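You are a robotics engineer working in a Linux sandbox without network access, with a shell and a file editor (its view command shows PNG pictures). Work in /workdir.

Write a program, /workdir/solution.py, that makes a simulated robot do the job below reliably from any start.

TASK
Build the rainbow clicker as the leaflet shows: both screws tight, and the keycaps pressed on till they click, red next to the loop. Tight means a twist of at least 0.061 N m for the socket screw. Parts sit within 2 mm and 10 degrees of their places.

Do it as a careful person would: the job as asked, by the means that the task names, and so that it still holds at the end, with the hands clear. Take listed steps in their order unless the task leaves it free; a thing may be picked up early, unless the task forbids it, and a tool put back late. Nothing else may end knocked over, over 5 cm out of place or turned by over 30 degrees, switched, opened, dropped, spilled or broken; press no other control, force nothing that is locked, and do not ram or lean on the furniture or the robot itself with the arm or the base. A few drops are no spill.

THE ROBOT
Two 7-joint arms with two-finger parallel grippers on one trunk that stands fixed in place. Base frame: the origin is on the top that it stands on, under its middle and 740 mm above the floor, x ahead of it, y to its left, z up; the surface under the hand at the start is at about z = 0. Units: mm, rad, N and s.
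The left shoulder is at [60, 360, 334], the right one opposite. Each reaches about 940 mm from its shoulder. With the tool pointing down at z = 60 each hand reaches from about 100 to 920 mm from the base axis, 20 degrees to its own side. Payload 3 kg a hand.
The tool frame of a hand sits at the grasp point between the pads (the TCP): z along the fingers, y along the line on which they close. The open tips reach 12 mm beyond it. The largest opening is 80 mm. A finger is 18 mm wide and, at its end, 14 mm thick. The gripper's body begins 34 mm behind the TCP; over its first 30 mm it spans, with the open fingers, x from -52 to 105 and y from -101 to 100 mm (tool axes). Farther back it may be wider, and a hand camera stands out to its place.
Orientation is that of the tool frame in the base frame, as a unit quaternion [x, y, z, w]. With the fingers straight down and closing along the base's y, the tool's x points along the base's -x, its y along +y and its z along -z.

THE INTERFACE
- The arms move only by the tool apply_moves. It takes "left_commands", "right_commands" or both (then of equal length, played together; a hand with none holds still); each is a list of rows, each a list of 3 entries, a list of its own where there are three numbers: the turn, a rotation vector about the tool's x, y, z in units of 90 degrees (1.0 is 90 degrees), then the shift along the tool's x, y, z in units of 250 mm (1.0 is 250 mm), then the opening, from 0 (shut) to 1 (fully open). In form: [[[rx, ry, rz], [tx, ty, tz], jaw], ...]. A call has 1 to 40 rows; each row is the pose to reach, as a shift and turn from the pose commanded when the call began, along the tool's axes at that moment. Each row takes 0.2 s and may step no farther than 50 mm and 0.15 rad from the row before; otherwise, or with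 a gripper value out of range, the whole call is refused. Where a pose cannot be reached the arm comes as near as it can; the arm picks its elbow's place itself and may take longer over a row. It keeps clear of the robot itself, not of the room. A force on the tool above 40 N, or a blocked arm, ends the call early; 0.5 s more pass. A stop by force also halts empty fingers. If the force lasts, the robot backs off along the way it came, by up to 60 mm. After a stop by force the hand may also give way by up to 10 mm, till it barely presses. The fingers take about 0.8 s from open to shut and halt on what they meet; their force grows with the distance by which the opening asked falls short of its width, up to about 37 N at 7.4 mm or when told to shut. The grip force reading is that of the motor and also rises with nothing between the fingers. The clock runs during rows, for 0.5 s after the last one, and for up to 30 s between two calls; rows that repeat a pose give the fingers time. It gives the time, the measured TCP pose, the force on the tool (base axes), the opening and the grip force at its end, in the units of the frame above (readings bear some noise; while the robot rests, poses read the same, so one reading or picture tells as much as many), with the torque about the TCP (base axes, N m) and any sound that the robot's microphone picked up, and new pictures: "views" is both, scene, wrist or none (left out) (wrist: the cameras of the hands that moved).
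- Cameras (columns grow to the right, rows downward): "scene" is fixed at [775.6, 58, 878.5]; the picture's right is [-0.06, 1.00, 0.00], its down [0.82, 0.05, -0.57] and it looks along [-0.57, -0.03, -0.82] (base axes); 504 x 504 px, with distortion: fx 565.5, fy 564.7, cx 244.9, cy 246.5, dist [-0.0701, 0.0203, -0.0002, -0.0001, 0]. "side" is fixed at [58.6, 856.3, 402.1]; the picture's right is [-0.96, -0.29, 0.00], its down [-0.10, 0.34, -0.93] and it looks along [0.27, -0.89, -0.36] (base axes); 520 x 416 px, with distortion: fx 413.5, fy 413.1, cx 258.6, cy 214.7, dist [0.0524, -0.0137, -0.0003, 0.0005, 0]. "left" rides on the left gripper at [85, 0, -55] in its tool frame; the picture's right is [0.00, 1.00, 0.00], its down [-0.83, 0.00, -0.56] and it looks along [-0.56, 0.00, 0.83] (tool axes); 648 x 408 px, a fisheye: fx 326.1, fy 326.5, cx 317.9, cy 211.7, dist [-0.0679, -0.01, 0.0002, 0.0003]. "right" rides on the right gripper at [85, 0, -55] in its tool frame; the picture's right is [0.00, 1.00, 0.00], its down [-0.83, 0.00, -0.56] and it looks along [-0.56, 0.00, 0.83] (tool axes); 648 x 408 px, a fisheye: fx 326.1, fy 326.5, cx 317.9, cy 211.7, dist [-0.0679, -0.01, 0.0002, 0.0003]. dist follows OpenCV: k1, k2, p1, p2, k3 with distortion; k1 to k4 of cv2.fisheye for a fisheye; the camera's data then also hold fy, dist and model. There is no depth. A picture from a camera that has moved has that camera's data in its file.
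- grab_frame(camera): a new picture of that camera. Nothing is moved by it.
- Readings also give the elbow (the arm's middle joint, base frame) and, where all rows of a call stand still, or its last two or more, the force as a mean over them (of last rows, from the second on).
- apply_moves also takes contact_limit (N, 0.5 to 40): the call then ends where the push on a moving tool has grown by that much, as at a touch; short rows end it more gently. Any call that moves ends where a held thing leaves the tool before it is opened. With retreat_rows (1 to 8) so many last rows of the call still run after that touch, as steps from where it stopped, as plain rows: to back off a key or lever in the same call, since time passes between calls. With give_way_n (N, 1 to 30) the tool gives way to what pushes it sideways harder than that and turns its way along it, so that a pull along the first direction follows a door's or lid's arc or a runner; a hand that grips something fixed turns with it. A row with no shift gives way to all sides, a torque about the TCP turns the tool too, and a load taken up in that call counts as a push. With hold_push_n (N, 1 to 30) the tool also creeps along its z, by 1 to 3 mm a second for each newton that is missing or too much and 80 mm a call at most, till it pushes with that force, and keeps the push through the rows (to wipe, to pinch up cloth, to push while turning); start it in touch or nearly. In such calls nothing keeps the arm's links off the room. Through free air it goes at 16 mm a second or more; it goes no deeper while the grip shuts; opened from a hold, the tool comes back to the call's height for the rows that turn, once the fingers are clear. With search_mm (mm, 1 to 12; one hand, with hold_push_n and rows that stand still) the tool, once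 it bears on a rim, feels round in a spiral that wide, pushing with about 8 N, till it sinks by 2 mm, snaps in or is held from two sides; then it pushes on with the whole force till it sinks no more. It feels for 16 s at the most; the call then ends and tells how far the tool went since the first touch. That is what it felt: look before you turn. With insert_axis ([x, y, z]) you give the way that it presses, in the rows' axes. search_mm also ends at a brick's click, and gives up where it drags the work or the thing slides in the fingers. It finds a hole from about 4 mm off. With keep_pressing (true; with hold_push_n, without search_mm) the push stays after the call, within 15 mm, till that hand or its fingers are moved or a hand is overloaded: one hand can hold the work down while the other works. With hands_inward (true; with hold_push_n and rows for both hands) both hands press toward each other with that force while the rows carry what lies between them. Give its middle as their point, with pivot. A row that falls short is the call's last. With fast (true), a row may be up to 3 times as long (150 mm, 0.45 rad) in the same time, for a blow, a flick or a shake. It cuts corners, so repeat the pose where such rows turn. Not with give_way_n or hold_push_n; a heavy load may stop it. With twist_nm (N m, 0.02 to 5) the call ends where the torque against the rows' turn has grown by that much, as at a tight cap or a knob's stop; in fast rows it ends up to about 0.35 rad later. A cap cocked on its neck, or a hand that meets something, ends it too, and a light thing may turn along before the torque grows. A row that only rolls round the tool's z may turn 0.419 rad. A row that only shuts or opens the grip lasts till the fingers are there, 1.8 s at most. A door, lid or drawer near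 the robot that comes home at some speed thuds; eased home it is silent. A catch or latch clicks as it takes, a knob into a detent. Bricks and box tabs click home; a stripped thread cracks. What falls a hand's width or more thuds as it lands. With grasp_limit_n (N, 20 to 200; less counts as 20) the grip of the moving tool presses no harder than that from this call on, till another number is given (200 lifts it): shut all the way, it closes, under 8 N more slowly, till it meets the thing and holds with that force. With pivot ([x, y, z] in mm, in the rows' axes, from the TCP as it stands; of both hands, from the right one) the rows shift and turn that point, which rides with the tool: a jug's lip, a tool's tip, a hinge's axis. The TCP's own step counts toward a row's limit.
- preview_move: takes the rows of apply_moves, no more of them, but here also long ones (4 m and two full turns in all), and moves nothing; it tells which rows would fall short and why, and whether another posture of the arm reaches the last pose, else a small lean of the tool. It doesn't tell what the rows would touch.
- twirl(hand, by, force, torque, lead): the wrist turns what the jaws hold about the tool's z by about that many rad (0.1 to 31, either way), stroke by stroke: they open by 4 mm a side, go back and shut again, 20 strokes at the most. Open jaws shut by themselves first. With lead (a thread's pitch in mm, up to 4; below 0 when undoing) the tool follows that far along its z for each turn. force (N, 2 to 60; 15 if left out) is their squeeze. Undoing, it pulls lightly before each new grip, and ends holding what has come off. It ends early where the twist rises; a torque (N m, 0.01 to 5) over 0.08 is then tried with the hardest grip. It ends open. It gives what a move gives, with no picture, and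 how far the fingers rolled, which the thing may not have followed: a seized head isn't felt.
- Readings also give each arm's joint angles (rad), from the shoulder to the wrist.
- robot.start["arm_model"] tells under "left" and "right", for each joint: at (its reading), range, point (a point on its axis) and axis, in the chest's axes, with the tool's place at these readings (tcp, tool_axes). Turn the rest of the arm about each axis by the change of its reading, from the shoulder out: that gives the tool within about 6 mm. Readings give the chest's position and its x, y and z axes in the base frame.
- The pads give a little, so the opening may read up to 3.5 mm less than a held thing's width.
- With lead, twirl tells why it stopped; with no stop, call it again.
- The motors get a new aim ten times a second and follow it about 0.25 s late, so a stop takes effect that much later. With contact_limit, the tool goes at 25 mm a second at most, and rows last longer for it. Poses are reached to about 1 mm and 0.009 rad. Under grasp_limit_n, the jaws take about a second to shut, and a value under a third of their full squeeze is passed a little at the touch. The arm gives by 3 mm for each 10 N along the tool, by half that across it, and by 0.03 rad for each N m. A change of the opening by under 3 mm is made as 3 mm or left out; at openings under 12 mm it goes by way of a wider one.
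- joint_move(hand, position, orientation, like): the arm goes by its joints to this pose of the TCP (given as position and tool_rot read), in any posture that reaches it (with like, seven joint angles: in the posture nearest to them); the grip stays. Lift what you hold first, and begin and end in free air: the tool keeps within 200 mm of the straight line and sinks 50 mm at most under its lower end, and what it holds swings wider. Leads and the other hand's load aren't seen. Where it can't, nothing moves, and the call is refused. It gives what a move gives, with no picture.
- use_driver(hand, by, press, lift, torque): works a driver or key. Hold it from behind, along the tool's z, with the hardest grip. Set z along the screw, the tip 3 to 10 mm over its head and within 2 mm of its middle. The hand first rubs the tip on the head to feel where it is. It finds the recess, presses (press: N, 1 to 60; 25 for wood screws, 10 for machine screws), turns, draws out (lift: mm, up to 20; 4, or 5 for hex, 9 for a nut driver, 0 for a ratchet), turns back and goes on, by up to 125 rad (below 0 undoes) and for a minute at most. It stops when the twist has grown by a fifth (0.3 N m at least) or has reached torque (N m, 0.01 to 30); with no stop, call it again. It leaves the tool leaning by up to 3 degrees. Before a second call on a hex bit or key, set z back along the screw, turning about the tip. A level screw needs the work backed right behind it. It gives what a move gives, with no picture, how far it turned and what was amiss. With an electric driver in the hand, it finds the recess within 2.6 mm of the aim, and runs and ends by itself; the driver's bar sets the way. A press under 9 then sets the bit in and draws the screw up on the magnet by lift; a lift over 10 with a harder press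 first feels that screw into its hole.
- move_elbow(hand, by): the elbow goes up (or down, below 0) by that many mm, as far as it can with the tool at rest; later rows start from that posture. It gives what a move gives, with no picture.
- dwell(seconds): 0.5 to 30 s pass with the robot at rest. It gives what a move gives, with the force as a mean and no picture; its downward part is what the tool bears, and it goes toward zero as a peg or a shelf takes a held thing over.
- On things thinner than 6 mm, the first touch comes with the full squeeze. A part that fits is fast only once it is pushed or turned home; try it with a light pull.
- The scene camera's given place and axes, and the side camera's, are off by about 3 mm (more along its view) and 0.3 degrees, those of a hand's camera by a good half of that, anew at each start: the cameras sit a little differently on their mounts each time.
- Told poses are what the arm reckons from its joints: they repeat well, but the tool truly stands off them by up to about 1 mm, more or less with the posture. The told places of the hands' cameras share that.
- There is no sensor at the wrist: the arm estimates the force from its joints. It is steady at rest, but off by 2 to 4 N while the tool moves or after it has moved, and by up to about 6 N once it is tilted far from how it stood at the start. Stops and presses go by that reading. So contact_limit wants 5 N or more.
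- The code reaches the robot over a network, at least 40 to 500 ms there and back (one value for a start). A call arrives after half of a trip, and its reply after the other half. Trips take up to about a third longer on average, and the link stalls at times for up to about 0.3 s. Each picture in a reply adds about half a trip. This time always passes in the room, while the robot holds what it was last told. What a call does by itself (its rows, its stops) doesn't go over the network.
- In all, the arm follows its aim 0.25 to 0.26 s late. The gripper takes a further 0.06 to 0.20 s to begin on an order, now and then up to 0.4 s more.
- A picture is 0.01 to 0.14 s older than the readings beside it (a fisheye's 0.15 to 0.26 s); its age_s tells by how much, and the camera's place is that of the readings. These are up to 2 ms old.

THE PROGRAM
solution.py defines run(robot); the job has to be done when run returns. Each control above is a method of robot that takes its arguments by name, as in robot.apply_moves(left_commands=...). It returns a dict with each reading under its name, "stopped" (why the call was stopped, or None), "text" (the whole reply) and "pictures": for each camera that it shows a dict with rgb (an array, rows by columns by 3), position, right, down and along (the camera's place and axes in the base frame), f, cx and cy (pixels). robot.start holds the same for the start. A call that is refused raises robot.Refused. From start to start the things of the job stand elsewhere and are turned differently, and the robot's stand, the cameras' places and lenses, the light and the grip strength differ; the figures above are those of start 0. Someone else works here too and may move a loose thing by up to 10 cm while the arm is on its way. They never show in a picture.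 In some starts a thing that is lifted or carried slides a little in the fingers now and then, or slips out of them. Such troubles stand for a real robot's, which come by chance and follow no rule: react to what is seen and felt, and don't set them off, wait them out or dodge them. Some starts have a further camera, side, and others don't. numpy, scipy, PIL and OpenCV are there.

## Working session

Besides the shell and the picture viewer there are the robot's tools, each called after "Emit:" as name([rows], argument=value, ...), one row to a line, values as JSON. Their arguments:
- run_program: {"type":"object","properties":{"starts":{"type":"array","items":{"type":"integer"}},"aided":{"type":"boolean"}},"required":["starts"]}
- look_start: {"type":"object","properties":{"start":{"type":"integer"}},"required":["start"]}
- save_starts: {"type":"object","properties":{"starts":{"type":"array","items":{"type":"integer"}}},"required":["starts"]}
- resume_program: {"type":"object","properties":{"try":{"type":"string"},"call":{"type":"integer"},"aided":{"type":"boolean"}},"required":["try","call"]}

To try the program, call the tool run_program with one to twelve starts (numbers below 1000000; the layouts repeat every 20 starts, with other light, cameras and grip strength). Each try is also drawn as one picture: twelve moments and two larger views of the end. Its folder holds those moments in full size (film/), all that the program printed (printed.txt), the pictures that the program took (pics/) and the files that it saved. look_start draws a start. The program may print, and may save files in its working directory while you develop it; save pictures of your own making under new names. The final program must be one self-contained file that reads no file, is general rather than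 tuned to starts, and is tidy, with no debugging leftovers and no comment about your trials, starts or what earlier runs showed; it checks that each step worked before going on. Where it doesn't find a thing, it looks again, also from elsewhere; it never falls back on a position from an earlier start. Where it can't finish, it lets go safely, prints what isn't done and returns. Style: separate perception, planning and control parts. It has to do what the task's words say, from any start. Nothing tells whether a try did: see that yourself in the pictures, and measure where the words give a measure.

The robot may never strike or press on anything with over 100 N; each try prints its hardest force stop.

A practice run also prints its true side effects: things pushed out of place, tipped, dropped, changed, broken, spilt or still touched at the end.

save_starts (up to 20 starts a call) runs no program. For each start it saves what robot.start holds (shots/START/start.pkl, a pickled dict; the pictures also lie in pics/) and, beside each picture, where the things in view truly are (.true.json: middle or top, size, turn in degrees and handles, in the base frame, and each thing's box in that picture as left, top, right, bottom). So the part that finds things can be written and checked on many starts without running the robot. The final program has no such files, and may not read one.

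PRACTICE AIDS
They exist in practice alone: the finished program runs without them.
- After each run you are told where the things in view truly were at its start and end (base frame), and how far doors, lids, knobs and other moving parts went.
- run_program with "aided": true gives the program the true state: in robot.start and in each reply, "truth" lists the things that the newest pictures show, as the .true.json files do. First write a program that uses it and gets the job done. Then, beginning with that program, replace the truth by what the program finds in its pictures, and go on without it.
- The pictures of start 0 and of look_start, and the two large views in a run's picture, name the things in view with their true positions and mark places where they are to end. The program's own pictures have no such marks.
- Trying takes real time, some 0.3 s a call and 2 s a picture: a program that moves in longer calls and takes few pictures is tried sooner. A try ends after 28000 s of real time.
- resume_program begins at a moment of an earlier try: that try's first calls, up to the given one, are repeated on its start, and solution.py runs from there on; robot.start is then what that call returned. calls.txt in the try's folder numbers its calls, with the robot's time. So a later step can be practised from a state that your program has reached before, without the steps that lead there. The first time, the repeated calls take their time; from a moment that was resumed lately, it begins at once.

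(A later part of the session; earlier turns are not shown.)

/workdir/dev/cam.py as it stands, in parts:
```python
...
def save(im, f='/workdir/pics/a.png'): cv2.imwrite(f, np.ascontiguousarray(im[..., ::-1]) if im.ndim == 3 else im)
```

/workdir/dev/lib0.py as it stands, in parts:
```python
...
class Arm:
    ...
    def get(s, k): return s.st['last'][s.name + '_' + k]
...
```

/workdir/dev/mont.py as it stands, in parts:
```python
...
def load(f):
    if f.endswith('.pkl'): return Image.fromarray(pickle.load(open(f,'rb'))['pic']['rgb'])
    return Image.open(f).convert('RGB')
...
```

View /workdir/pics/a.png

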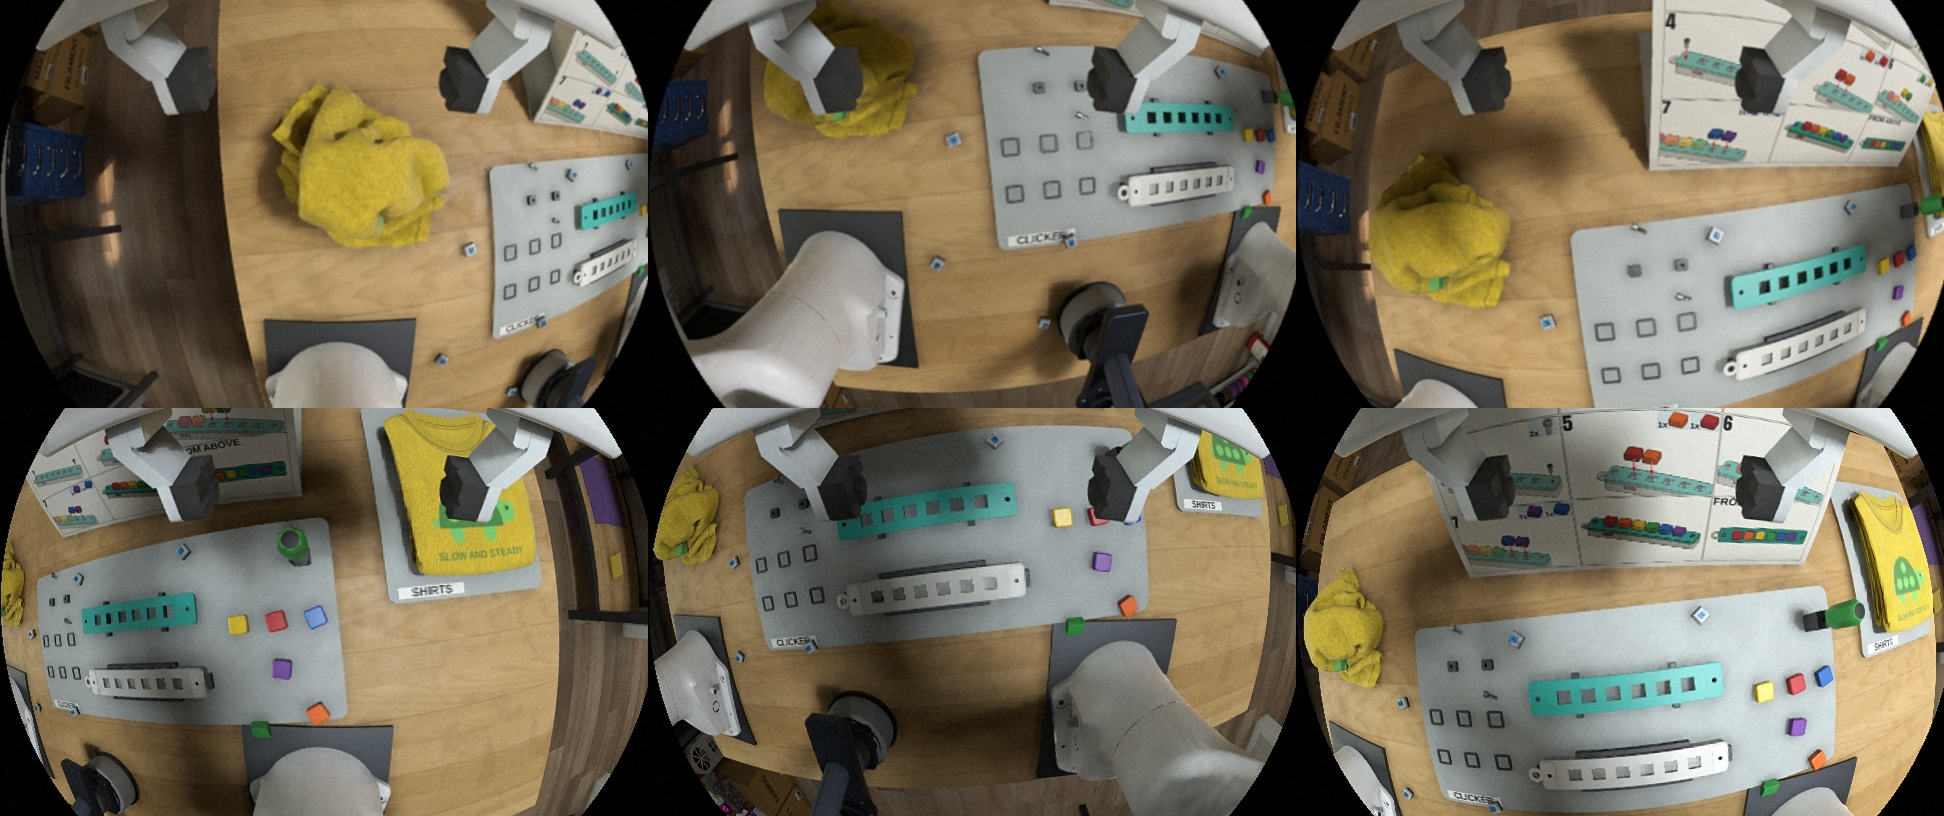

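```bash
cd /workdir; ls; cat dev/lib0.py
```

```text
dev
dump.py
pics
runs
shots
solution.py
start0
import numpy as np, cv2, pickle, time
from scipy.spatial.transform import Rotation as Rot

def down(yaw=0.0):
    return Rot.from_euler('z', yaw).as_matrix() @ np.diag([-1., 1., -1.])

class Arm:
    def __init__(s, robot, name, st):
        s.r, s.name, s.st = robot, name, st
    @property
    def p(s): return np.array(s.st['last'][s.name + '_position'], float)
    @property
    def R(s): return Rot.from_quat(s.st['last'][s.name + '_tool_rot']).as_matrix()
    def get(s, k): return s.st['last'][s.name + '_' + k]
    jaw = 1.0
    def rows(s, p, R, step=45., astep=0.14):
        dp = s.R.T @ (np.array(p, float) - s.p)
        rv = Rot.from_matrix(s.R.T @ R).as_rotvec()
        n = max(1, int(np.ceil(max(np.linalg.norm(dp) / step, np.linalg.norm(rv) / astep))))
        return [[list(rv * i / n / (np.pi / 2)), list(dp * i / n / 250), s.jaw] for i in range(1, n + 1)]
    def do(s, rows, **kw):
        r = s.r.apply_moves(**{s.name + '_commands': rows}, **kw)
        s.st['last'] = {**s.st['last'], **r}
        if r['stopped']: print('STOP', s.name, r['stopped'])
        return r
    def move(s, p, R=None, step=45., astep=0.14, fix=0, **kw):
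        R = s.R if R is None else R
        r = s.do(s.rows(p, R, step, astep), **kw)
        for i in range(fix):
            print('   err', np.round(s.p - p, 2), np.round(Rot.from_matrix(s.R.T @ R).as_rotvec(), 4))
            r = s.do(s.rows(p, R))
        return r
    def grip(s, mm, **kw):
        s.jaw = mm / 80
        return s.do([[[0, 0, 0], [0, 0, 0], s.jaw]], **kw)
    def shot(s, tag, cam=None):
        r = s.r.grab_frame(camera=cam or s.name)
        pic = r['pictures'][cam or s.name]
        pickle.dump(dict(pic=pic, p=s.p, R=s.R, truth=r.get('truth'), hand=s.name, width=s.get('grip_width')), open(tag + '.pkl', 'wb'))
        return r

def arms(robot):
    st = {'last': dict(robot.start)}
    return Arm(robot, 'left', st), Arm(robot, 'right', st)

def pose(yaw, tilt=0.):
    return down(np.radians(yaw)) @ Rot.from_euler('y', np.radians(tilt)).as_matrix()

class Kin:
    def __init__(s, m, chest):
        s.at = np.array(m['at']); s.lo, s.hi = np.array(m['range']).T
        s.pt = np.array(m['point']) + chest; s.ax = np.array(m['axis']); s.ax /= np.linalg.norm(s.ax, axis=1)[:, None]
        s.tcp = np.array(m['tcp']) + chest; s.R = np.array(m['tool_axes']).T
    def fk(s, q):
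        Rs = Rot.from_rotvec(s.ax * (q - s.at)[:, None]).as_matrix()
        R, t = np.eye(3), np.zeros(3); pts, axs = [], []
        for i in range(7):
            pts.append(R @ s.pt[i] + t); axs.append(R @ s.ax[i])
            t = t + R @ (s.pt[i] - Rs[i] @ s.pt[i]); R = R @ Rs[i]
        return R @ s.tcp + t, R @ s.R, np.array(pts), np.array(axs)
    def ik(s, p, R, q, it=60):
        q = np.array(q, float)
        for _ in range(it):
            pp, RR, pts, axs = s.fk(q)
            e = np.r_[(p - pp) / 300, Rot.from_matrix(R @ RR.T).as_rotvec()]
            if np.abs(e).max() < 1e-3: break
            J = np.vstack([np.cross(axs, pp - pts).T / 300, axs.T])
            e *= min(1, .3 / np.linalg.norm(e))
            dq = J.T @ np.linalg.solve(J @ J.T + 1e-3 * np.eye(6), e)
            bad = (q + dq < s.lo + .05) | (q + dq > s.hi - .05)
            if bad.any():
                J[:, bad] = 0; dq = J.T @ np.linalg.solve(J @ J.T + 1e-3 * np.eye(6), e)
            q = np.clip(q + dq, s.lo + .05, s.hi - .05)
        return q, np.abs(e).max()

def shot(a, tag, views='wrist'):
    r = a.do([[[0, 0, 0], [0, 0, 0], a.jaw]], views=views)
    pic = r['pictures'][a.name]
    pickle.dump(dict(pic=pic, p=a.p, R=a.R, truth=r.get('truth'), hand=a.name, width=a.get('grip_width'), rd={k: v for k, v in r.items() if k not in ('pictures', 'truth')}), open(tag + '.pkl', 'wb'))
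    return r
Arm.shot = shot
_log = open('log.txt', 'w')
def log(*a): print(*a, file=_log, flush=True)
def brief(a, r=None):
    r = r or a.st['last']; n = a.name
    extra = {k: v for k, v in r.items() if not (k.startswith(('left_', 'right_', 'chest')) or k in ('text', 'pictures', 'truth', 'arm_model', 'time_s') or 'joints allow' in k or 'stops so' in k or 'stopped in' in k) and v is not None}
    return f"{r[n+'_position']} F{r[n+'_contact_force']} w{r[n+'_grip_width']} g{r[n+'_finger_force']} {extra or ''}"
def fine(a, p, R, tol=.3, n=5):
    p = np.array(p, float); a.move(p, R)
    for i in range(n):
        e = p - a.p; rv = Rot.from_matrix(a.R.T @ R).as_rotvec()
        if np.abs(e).max() <= tol and np.abs(rv).max() < .009: break
        g = 1 if i == 0 and np.abs(e).max() > 1 else .6
        a.move(a.p + g * e, a.R @ Rot.from_rotvec(rv * .5).as_matrix())
    log('  fine', i, np.round(a.p - p, 2))
def near(r, name, p):
    ts = [t for t in r.get('truth') or [] if t['name'] == name]
    if not ts: return None
    t = min(ts, key=lambda t: np.linalg.norm(np.array(t['centre']) - p)); return t['centre'], t['yaw'], t['tilt']
def B(u, v=0, z=0):
    a = np.radians(-85.1); return np.array([271.7 + u * np.cos(a) - v * np.sin(a), 28.2 + u * np.sin(a) + v * np.cos(a), 23.5 + z])
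def push(A, n, step=1., lim=30):
    for i in range(n):
        r=A.do([[[0,0,0],list(A.R.T@[0,0,-step/250]),A.jaw]]*2); log('   ',brief(A,r))
        if abs(r[A.name+'_contact_force'][2])>lim: break
def unit(a): return np.array([np.cos(np.radians(a)),np.sin(np.radians(a)),0])
Z=np.array([0,0,1.])
```

```bash
cd /workdir; cat dev/cam.py; cat dev/ba.py; cat dev/mont.py; ls runs; ls runs/013_start0
```

```text
import numpy as np, cv2, pickle
from scipy.spatial.transform import Rotation as Rot
class View:
    def __init__(s, pic):
        s.rgb = pic['rgb']; s.pos = np.array(pic['position'], float)
        A = np.column_stack([pic['right'], pic['down'], pic['along']]); u, _, vt = np.linalg.svd(A); s.axes = u @ vt
        s.f = np.array([pic['f'], pic.get('fy', pic['f'])]); s.c = np.array([pic['cx'], pic['cy']]); s.k = np.array(pic.get('dist', np.zeros(5))); s.fish = pic.get('model') == 'fisheye'
    def project(s, P):
        q = (np.asarray(P, float) - s.pos) @ s.axes
        r = np.hypot(q[..., 0], q[..., 1]) + 1e-12
        if s.fish:
            t = np.arctan2(r, q[..., 2]); t2 = t * t
            d = t * (1 + t2 * (s.k[0] + t2 * (s.k[1] + t2 * (s.k[2] + t2 * s.k[3]))))
            return q[..., :2] * (d / r)[..., None] * s.f + s.c
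        x = q[..., :2] / q[..., 2:]; r2 = (x * x).sum(-1, keepdims=True)
        return x * (1 + r2 * (s.k[0] + r2 * s.k[1])) * s.f + s.c
    def ray(s, uv):
        x = (np.asarray(uv, float) - s.c) / s.f; d = np.linalg.norm(x, axis=-1, keepdims=True) + 1e-12; t = d.copy()
        for _ in range(12):
            t2 = t * t; t = d / (1 + t2 * (s.k[0] + t2 * (s.k[1] + (t2 * (s.k[2] + t2 * s.k[3]) if s.fish else 0))))
        if not s.fish: t = np.arctan(t)
        return np.concatenate([x / d * np.sin(t), np.cos(t)], -1) @ s.axes.T
    def hit(s, uv, z):
        r = s.ray(uv); return s.pos + r * ((z - s.pos[2]) / r[..., 2:])
    def ortho(s, o, ex, ey, xr, yr, res):
        X, Y = np.meshgrid(np.arange(xr[0], xr[1], res), np.arange(yr[0], yr[1], res))
        P = np.array(o) + X[..., None] * ex + Y[..., None] * ey
        uv = s.project(P).astype(np.float32)
        return cv2.remap(s.rgb, uv[..., 0], uv[..., 1], cv2.INTER_CUBIC)
def load(f):
    d = pickle.load(open(f, 'rb')); v = View(d['pic']); v.d = d; return v
def grid(im, xr, yr, res, step=10):
    im = im.copy()
    for x in np.arange(np.ceil(xr[0] / step) * step, xr[1], step):
        for y in np.arange(np.ceil(yr[0] / step) * step, yr[1], step):
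            cv2.circle(im, (int(round((x - xr[0]) / res)), int(round((y - yr[0]) / res))), 2 if x % 50 == 0 and y % 50 == 0 else 1, (255, 0, 0), -1)
    return im
def save(im, f='/workdir/pics/a.png'): cv2.imwrite(f, np.ascontiguousarray(im[..., ::-1]) if im.ndim == 3 else im)
import sys; sys.path.insert(0,'dev')
from cam import *
from scipy.optimize import least_squares
import copy
np.set_printoptions(precision=2,suppress=True,linewidth=160)
def rect(cx,hx,hy,z,n,m,inset):
    P=[];T=[]
    for s in(-1,1):
        for t in np.linspace(-1,1,n): P.append([cx+t*(hx-inset),s*hy,z]);T.append([1,0,0])
        for t in np.linspace(-1,1,m): P.append([cx+s*hx,t*(hy-inset),z]);T.append([0,1,0])
    return np.array(P,float),np.array(T,float)
def circ(cx,r,z,n=12):
    a=np.arange(n)*2*np.pi/n
    return np.c_[cx+r*np.cos(a),r*np.sin(a),z+0*a],np.c_[-np.sin(a),np.cos(a),0*a]
def model(g):
    x,y,z,yaw,L,W,h,pitch,sx,sr,sz=g
    parts=[rect(0,L/2,W/2,0,40,7,7)]+[rect((i-2.5)*pitch,h/2,h/2,0,4,4,2) for i in range(6)]+[circ(s*sx,sr,sz) for s in(-1,1)]
    R=Rot.from_euler('z',yaw,degrees=True).as_matrix()
    return np.vstack([p for p,t in parts])@R.T+[x,y,z],np.vstack([t for p,t in parts])@R.T
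def measure(v,P,T,rad):
    uv=v.project(P);t=v.project(P+.1*T)-uv;t/=np.linalg.norm(t,axis=1)[:,None];n=t[:,::-1]*[1,-1]
    s=np.arange(-rad-1,rad+1.01,.25)
    q=(uv[:,None]+n[:,None]*s[None,:,None]).astype(np.float32)
    pr=cv2.remap(v.sm,q[...,0],q[...,1],cv2.INTER_CUBIC)
    g=np.linalg.norm(pr[:,6:]-pr[:,:-6],axis=2);s=s[3:-3]
    i=np.argmax(g[:,1:-1]*np.exp(-.5*(s[1:-1]/rad)**2)*((g[:,1:-1]>=g[:,2:])&(g[:,1:-1]>=g[:,:-2])),1)+1;k=np.arange(len(P))
    a,b,c=g[k,i-1],g[k,i],g[k,i+1];off=s[i]+.25*np.clip(.5*(a-c)/(a-2*b+c-1e-9),-1,1)
    ok=(b>8)&(np.linalg.norm(uv-v.c,axis=1)<295)&(uv[:,1]>6)&(uv[:,1]<395)&~((uv[:,1]>285)&(abs(uv[:,0]-v.c[0])>100))
    return uv+n*off[:,None],n,ok
def adj(v,m,d):
    w=copy.copy(v);w.axes=v.axes@Rot.from_rotvec(m[3:]/100).as_matrix();w.pos=v.pos+v.d['R']@m[:3]+d;return w
if __name__=='__main__':
  V=[load(f'runs/005_start0/cal{k:02d}.pkl') for k in range(22)]
  for v in V: v.sm=cv2.GaussianBlur(v.rgb.astype(np.float32),(0,0),.7)
  x=np.r_[362,36,23,-85,208,38,14.4,26,94,2.7,0, 272.3,28.2,24,-85,208,38,14.4,26,94,2.5,1.2,np.zeros(12),np.zeros(66)]
  def pts(x):
    a,b=model(x[:11]),model(x[11:22]);return np.vstack([a[0],b[0]]),np.vstack([a[1],b[1]])
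  def vs(x): return [adj(v,x[22+6*(k//11):28+6*(k//11)],x[34+3*k:37+3*k]) for k,v in enumerate(V)]
  x0=x.copy()
  for rad,wd,wg in [(7,3,30),(5,3,30),(4,3,30),(3,3,10),(2,3,1),(2,3,.1),(1.5,2,.1),(1.5,300,.1)]:
    P,T=pts(x);M=[measure(v,P,T,rad) for v in vs(x)]
    def res(x):
        P,_=pts(x)
        return np.concatenate([((v.project(P[ok])-uv[ok])*n[ok]).sum(1) for v,(uv,n,ok) in zip(vs(x),M)])
    for it in range(2):
        r=res(x);J=np.array([(res(x+1e-3*e)-r)/1e-3 for e in np.eye(len(x))]).T
        w=1/(1+(r/(rad/4))**2);pw=np.r_[[.01]*4,[wg]*7,[.01]*4,[wg]*7,[.3]*12,[wd]*66]**2
        x=x-np.linalg.solve(J.T@(J*w[:,None])+np.diag(pw),J.T@(w*r)+pw*(x-x0))
    print(rad,len(r),np.median(abs(res(x))))
    if rad<2: print(x[:11],x[11:22],x[22:28],x[28:34],sep='\n')
    if rad<2 and wd<10: print(x[34:].reshape(-1,3).T)
import sys,pickle,numpy as np
from PIL import Image
def load(f):
    if f.endswith('.pkl'): return Image.fromarray(pickle.load(open(f,'rb'))['pic']['rgb'])
    return Image.open(f).convert('RGB')
def mont(ims,cols,out,scale=1):
    w=max(i.size[0] for i in ims);h=max(i.size[1] for i in ims)
    W=Image.new('RGB',(w*cols,h*((len(ims)+cols-1)//cols)))
    for k,i in enumerate(ims): W.paste(i,(w*(k%cols),h*(k//cols)))
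    if scale!=1: W=W.resize((int(W.size[0]*scale),int(W.size[1]*scale)),Image.BICUBIC)
    W.save(out)
if __name__=='__main__':
    cols=int(sys.argv[1]);scale=float(sys.argv[2]);crop=sys.argv[3]
    ims=[load(f) for f in sys.argv[4:]]
    if crop=='r': ims=[i.rotate(180) for i in ims]
    elif crop!='-': ims=[i.crop(tuple(map(int,crop.split(',')))) for i in ims]
    mont(ims,cols,'/workdir/pics/a.png',scale)
002_start19
003_start0
004_start0
005_start0
006_start0
007_start0
008_start0
009_start0
010_start0
011_start0
012_start0
013_start0
013_start1
013_start10
013_start12
013_start13
013_start16
013_start18
013_start19
013_start2
013_start5
013_start7
013_start8
calls.txt
film
film.png
log.txt
pics
printed.txt
solution.py
sv0.pkl
sv1.pkl
sv2.pkl
sv3.pkl
sv4.pkl
sv5.pkl
```

```bash
cd /workdir; python dev/mont.py 3 1 - runs/013_start0/sv?.pkl; cat solution.py | tail -30; python -c "
import pickle
d=pickle.load(open('shots/0/start.pkl','rb'))
print(d['arm_model'])
print([k for k in d])
"
```

```text
def fine(a, p, R, tol=.3, n=5):
    p = np.array(p, float); a.move(p, R)
    for i in range(n):
        e = p - a.p; rv = Rot.from_matrix(a.R.T @ R).as_rotvec()
        if np.abs(e).max() <= tol and np.abs(rv).max() < .009: break
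        g = 1 if i == 0 and np.abs(e).max() > 1 else .6
        a.move(a.p + g * e, a.R @ Rot.from_rotvec(rv * .5).as_matrix())
    log('  fine', i, np.round(a.p - p, 2))
def near(r, name, p):
    ts = [t for t in r.get('truth') or [] if t['name'] == name]
    if not ts: return None
    t = min(ts, key=lambda t: np.linalg.norm(np.array(t['centre']) - p)); return t['centre'], t['yaw'], t['tilt']
def B(u, v=0, z=0):
    a = np.radians(-85.1); return np.array([271.7 + u * np.cos(a) - v * np.sin(a), 28.2 + u * np.sin(a) + v * np.cos(a), 23.5 + z])
def push(A, n, step=1., lim=30):
    for i in range(n):
        r=A.do([[[0,0,0],list(A.R.T@[0,0,-step/250]),A.jaw]]*2); log('   ',brief(A,r))
        if abs(r[A.name+'_contact_force'][2])>lim: break
def unit(a): return np.array([np.cos(np.radians(a)),np.sin(np.radians(a)),0])
Z=np.array([0,0,1.])

def run(robot):
    L, R = arms(robot)
    for A,m in ((R,-1),(L,1)):
        A.move([*A.p[:2],345],down()); A.move([380,450*m,345],down())
    k=0
    for A,m in ((L,1),(R,-1)):
        for x,y,z,t in [(310,370,370,34),(270,170,370,48),(330,110,350,25)]:
            Rr=pose(0,t); A.move(np.array([x,y*m,z])-Rr@[85,0,-55],Rr); A.shot('sv%d'%k); k+=1; log(A.p,A.get('joint angles'))
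        if m>0: A.move([380,450*m,345],down())
{'left': {'at': [0.11257, 0.05742, 0.08011, 2.03383, -0.00541, 1.05278, 0.19391], 'range': [[-2.86234, 2.86234], [-1.72788, 1.72788], [-2.86234, 2.86234], [0.10472, 3.03687], [-2.86234, 2.86234], [-0.57596, 3.12414], [-3.64774, 2.07694]], 'point': [[60.0, 360.0, 0.0], [60.0, 360.0, 0.0], [78.0, 358.0, 315.5], [158.9, 342.2, 310.8], [526.0, 270.1, 191.5], [526.0, 270.1, 191.5], [612.1, 253.1, 84.3]], 'axis': [[0.0, 0.0, -1.0], [0.1123, 0.9937, 0.0], [-0.057, 0.0064, -0.9984], [0.1913, 0.9815, -0.0046], [-0.8512, 0.1682, 0.4972], [0.194, 0.981, 0.0002], [0.0022, -0.0006, 1.0]], 'slides': [False, False, False, False, False, False, False], 'tcp': [611.9, 253.1, -15.7], 'tool_axes': [[-1.0, 0.0013, 0.0022], [0.0013, 1.0, 0.0006], [-0.0022, 0.0006, -1.0]]}, 'right': {'at': [0.1323, -0.19094, 0.11135, 2.46894, 0.0281, 0.86376, 0.22497], 'range': [[-2.86234, 2.86234], [-1.72788, 1.72788], [-2.86234, 2.86234], [0.10472, 3.03687], [-2.86234, 2.86234], [-0.57596, 3.12414], [-3.64774, 2.07694]], 'point': [[60.0, -360.0, 0.0], [60.0, -360.0, 0.0], [0.6, -367.9, 310.3], [79.2, -348.2, 325.9], [415.4, -269.4, 138.7], [415.4, -269.4, 138.7], [501.0, -249.9, 31.6]], 'axis': [[0.0, 0.0, 1.0], [-0.1319, 0.9913, 0.0], [-0.1881, -0.025, 0.9818], [-0.2392, 0.9707, -0.0211], [0.7406, 0.1684, -0.6505], [-0.2215, 0.9752, 0.0003], [-0.0013, 0.0, -1.0]], 'slides': [False, False, False, False, False, False, False], 'tcp': [500.9, -249.9, -68.4], 'tool_axes': [[-1.0, 0.0017, 0.0013], [0.0017, 1.0, 0.0], [-0.0013, 0.0, -1.0]]}}
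['stopped', 'text', 'time_s', 'left_position', 'left_tool_rot', 'left_contact_force', 'left_torque', 'left_grip_width', 'left_finger_force', 'left_joint angles', 'left_elbow', 'right_position', 'right_tool_rot', 'right_contact_force', 'right_torque', 'right_grip_width', 'right_finger_force', 'right_joint angles', 'right_elbow', 'chest position', 'chest axes', 'pictures', 'arm_model']
```

View /workdir/pics/a.png

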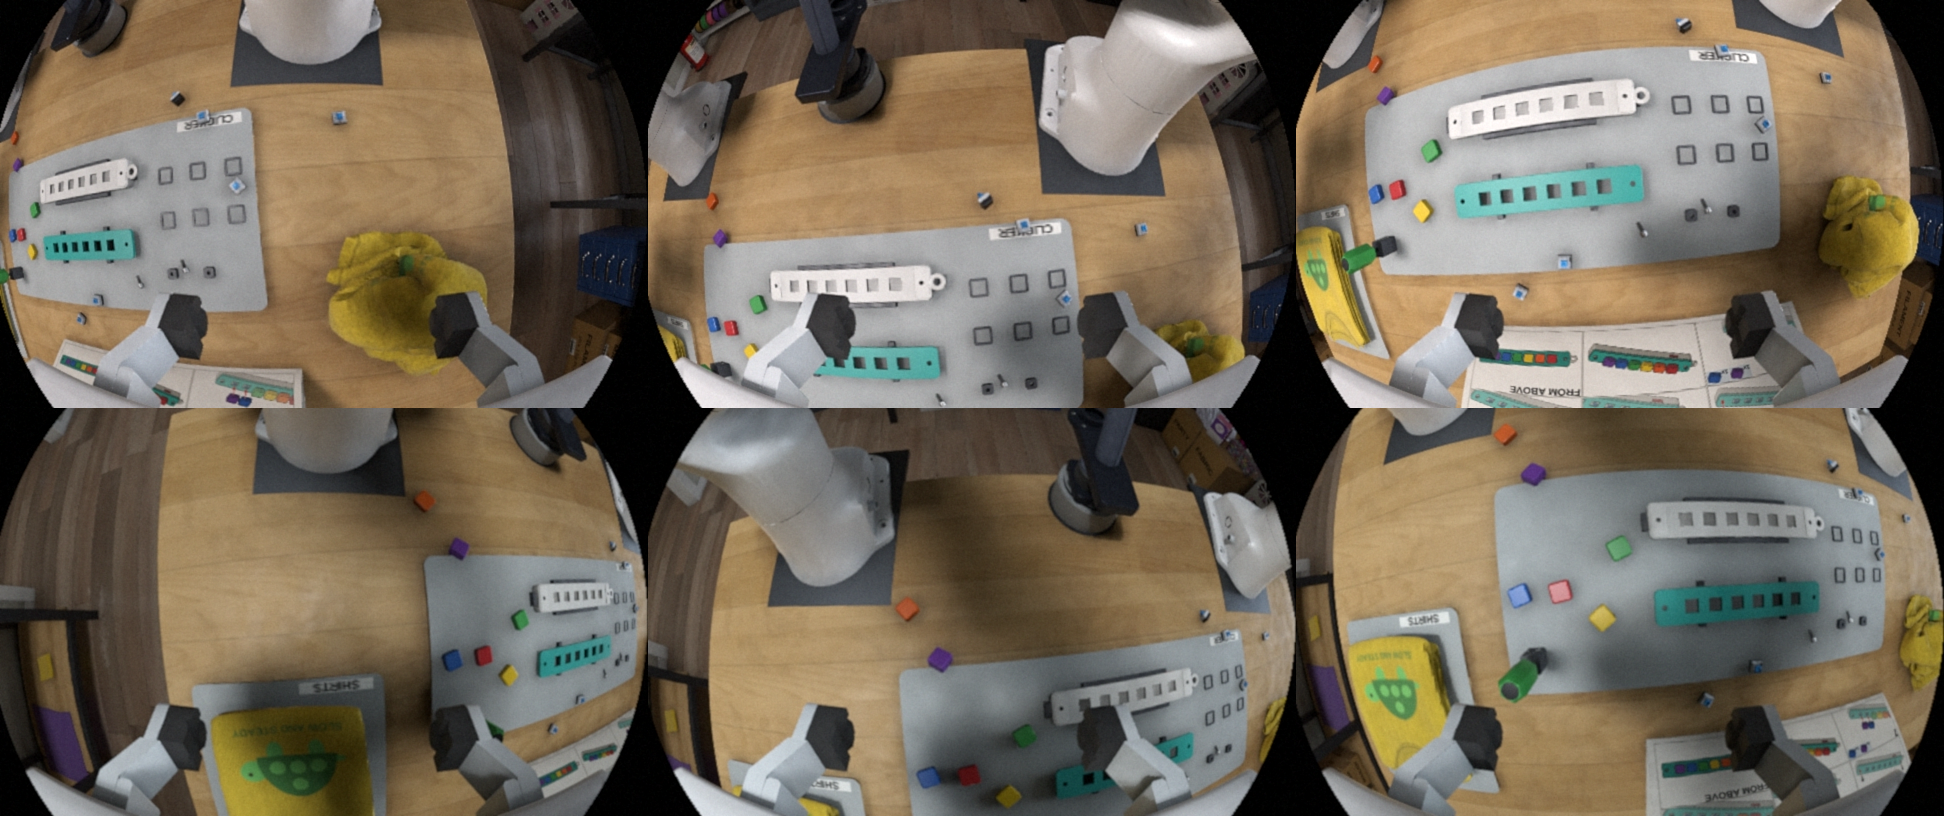

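View /workdir/start0/pics/000_side.png

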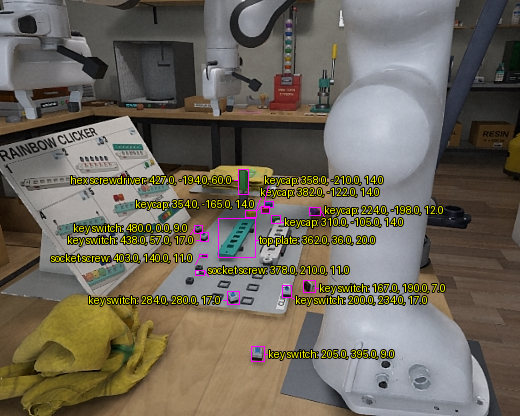

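View /workdir/start0/pics/000_scene.png

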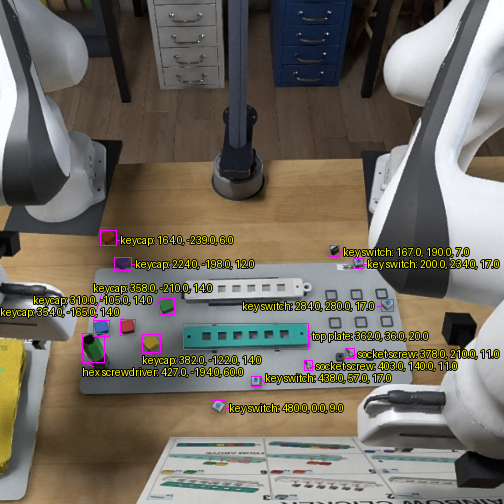

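```bash
cd /workdir; cat dump.py; python - <<'E'
import json,glob,numpy as np
for s in range(20):
    seen={}
    for f in glob.glob(f'shots/{s}/pics/*.true.json'):
        d=json.load(open(f))
        ts=d if isinstance(d,list) else d.get('things',d)
        for t in ts:
            seen[(t['name'],tuple(t.get('centre',t.get('top',[]))))]=t
    if s==0: print(list(seen.values())[0], [t for t in seen.values() if t['name']=='clicker leaflet'])
    out=[]
    for nm in ['clicker leaflet','top plate','t-shirt']:
        for t in seen.values():
            if t['name']==nm: out.append(f"{nm[:9]} {t['centre']} {t.get('yaw')}")
    print(s,out)
E
```

```text
import json,glob,sys,pickle
for s in range(20):
    seen={}
    for f in sorted(glob.glob(f'shots/{s}/pics/*.true.json')):
        for t in json.load(open(f))['things']:
            seen[(t['name'],tuple(t['centre']) if 'centre' in t else None)]=t
    d=pickle.load(open(f'shots/{s}/start.pkl','rb'))
    print('---',s,'L',d['left_position'],'R',d['right_position'],list(d['pictures']), 'sh',d['arm_model']['left']['point'][0],d['chest position'])
    by={}
    for k,t in sorted(seen.items()):
        by.setdefault(t['name'],[]).append('(%d,%d,%d%s)'%(*t['centre'],(' T%d'%t['tilt'] if t['tilt'] not in (0,80) else '')+(' y%d'%t['yaw'] if t['name'] in ('top plate','clicker leaflet') else '')))
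    print('  ',' | '.join(n.split()[-1]+' '+''.join(v) for n,v in by.items()))
{'name': 'key switch', 'centre': [167.0, 190.0, 7.0], 'size': [16.0, 16.0, 19.0], 'yaw': 40.0, 'tilt': 100, 'foot_top_z': [-3.0, 16.0]} []
0 ['top plate [362.0, 36.0, 20.0] -85.0']
1 ['clicker l [581.0, 72.0, 127.0] -98.0', 'top plate [338.0, -17.0, 15.0] -93.0']
2 ['top plate [342.0, -128.0, 17.0] -85.0']
3 ['top plate [374.0, -89.0, 16.0] -84.0']
4 ['top plate [350.0, -62.0, 11.0] -96.0']
5 ['clicker l [582.0, -71.0, 130.0] -94.0', 'top plate [362.0, 41.0, 18.0] -97.0']
6 ['clicker l [554.0, 14.0, 131.0] -95.0', 'top plate [287.0, -25.0, 19.0] -97.0']
7 ['top plate [339.0, 28.0, 19.0] -94.0']
8 ['top plate [360.0, 49.0, 18.0] -93.0']
9 ['top plate [343.0, 21.0, 16.0] -91.0']
10 ['top plate [336.0, 38.0, 11.0] -86.0']
11 ['top plate [352.0, 6.0, 13.0] -84.0']
12 ['top plate [300.0, 151.0, 18.0] -88.0']
13 ['clicker l [583.0, -150.0, 128.0] -93.0', 'top plate [334.0, -187.0, 15.0] -89.0']
14 ['clicker l [576.0, -25.0, 124.0] -87.0', 'top plate [329.0, 32.0, 11.0] -87.0']
15 ['top plate [352.0, 1.0, 19.0] -91.0']
16 ['top plate [346.0, 48.0, 15.0] -89.0']
17 ['top plate [341.0, 43.0, 18.0] -87.0']
18 ['clicker l [522.0, -121.0, 126.0] -87.0', 'top plate [290.0, -109.0, 13.0] -83.0']
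19 ['top plate [326.0, 12.0, 13.0] -95.0']
```

```bash
cd /workdir; python - <<'E'
import sys; sys.path.insert(0,'dev')
from cam import *
ims=[]
for s in [0,1,2,5,7,8,10,12,13,16,18,19]:
    v=load(f'runs/013_start{s}/sv1.pkl'); w=load(f'runs/013_start{s}/sv4.pkl')
    ims.append(np.hstack([v.rgb[0:200,90:300],w.rgb[0:200,350:560]]))
save(np.vstack([np.hstack(ims[i:i+4]) for i in (0,4,8)]))
E
```

```text
(no output)
```

View /workdir/pics/a.png

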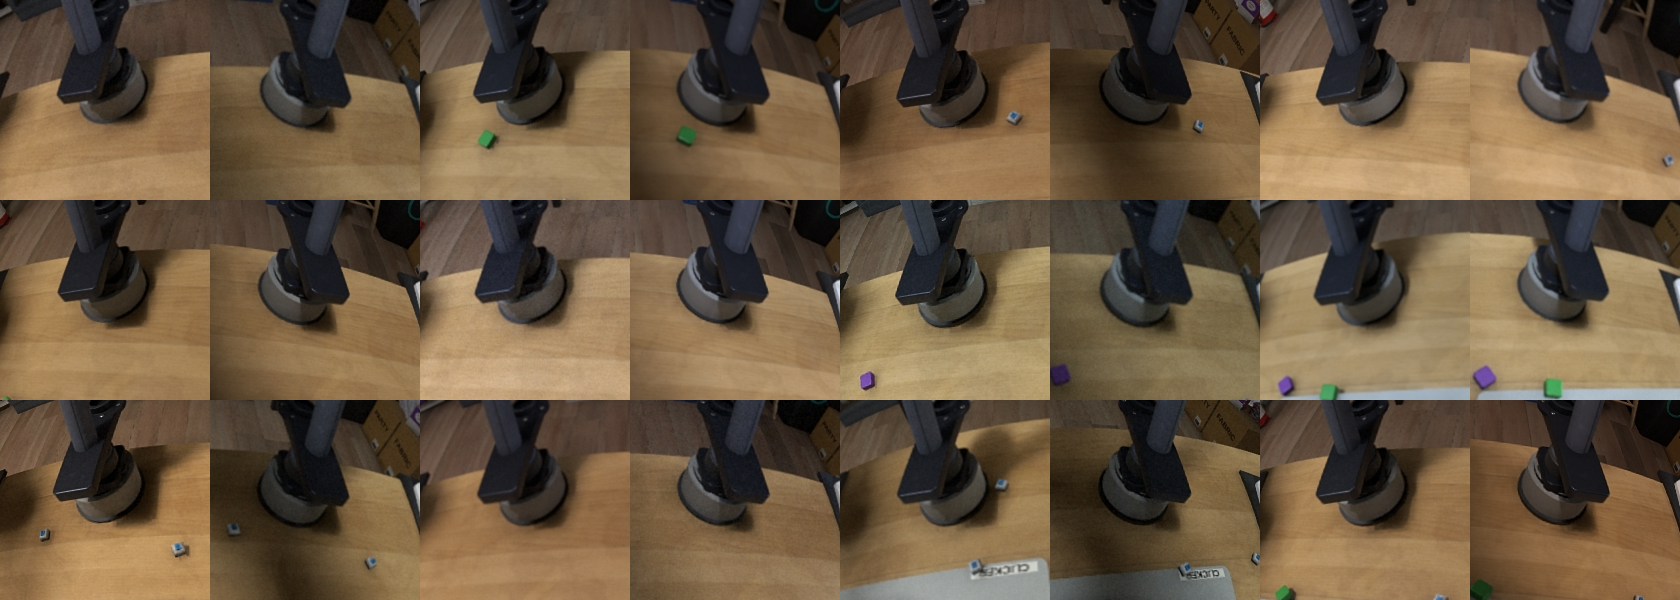

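```bash
cd /workdir; python - <<'E'
import sys; sys.path.insert(0,'dev')
from cam import *
s=7
v=load(f'runs/013_start{s}/sv1.pkl'); w=load(f'runs/013_start{s}/sv4.pkl')
def big(v,l,t,r,b,k=5):
    im=cv2.resize((255*(v.rgb[t:b,l:r]/255.)**.6).astype(np.uint8),None,fx=k,fy=k,interpolation=cv2.INTER_CUBIC)
    for x in range((l+19)//20*20,r,20):
        for y in range((t+19)//20*20,b,20):
            p=(int((x-l+.5)*k),int((y-t+.5)*k)); cv2.circle(im,p,2,(255,0,0),-1)
            if x%40==0 and y%40==0: cv2.putText(im,f'{x},{y}',p,0,.4,(255,255,0))
    return im
save(np.hstack([big(v,110,0,270,140),big(w,370,0,530,140)]))
E
```

```text
(no output)
```

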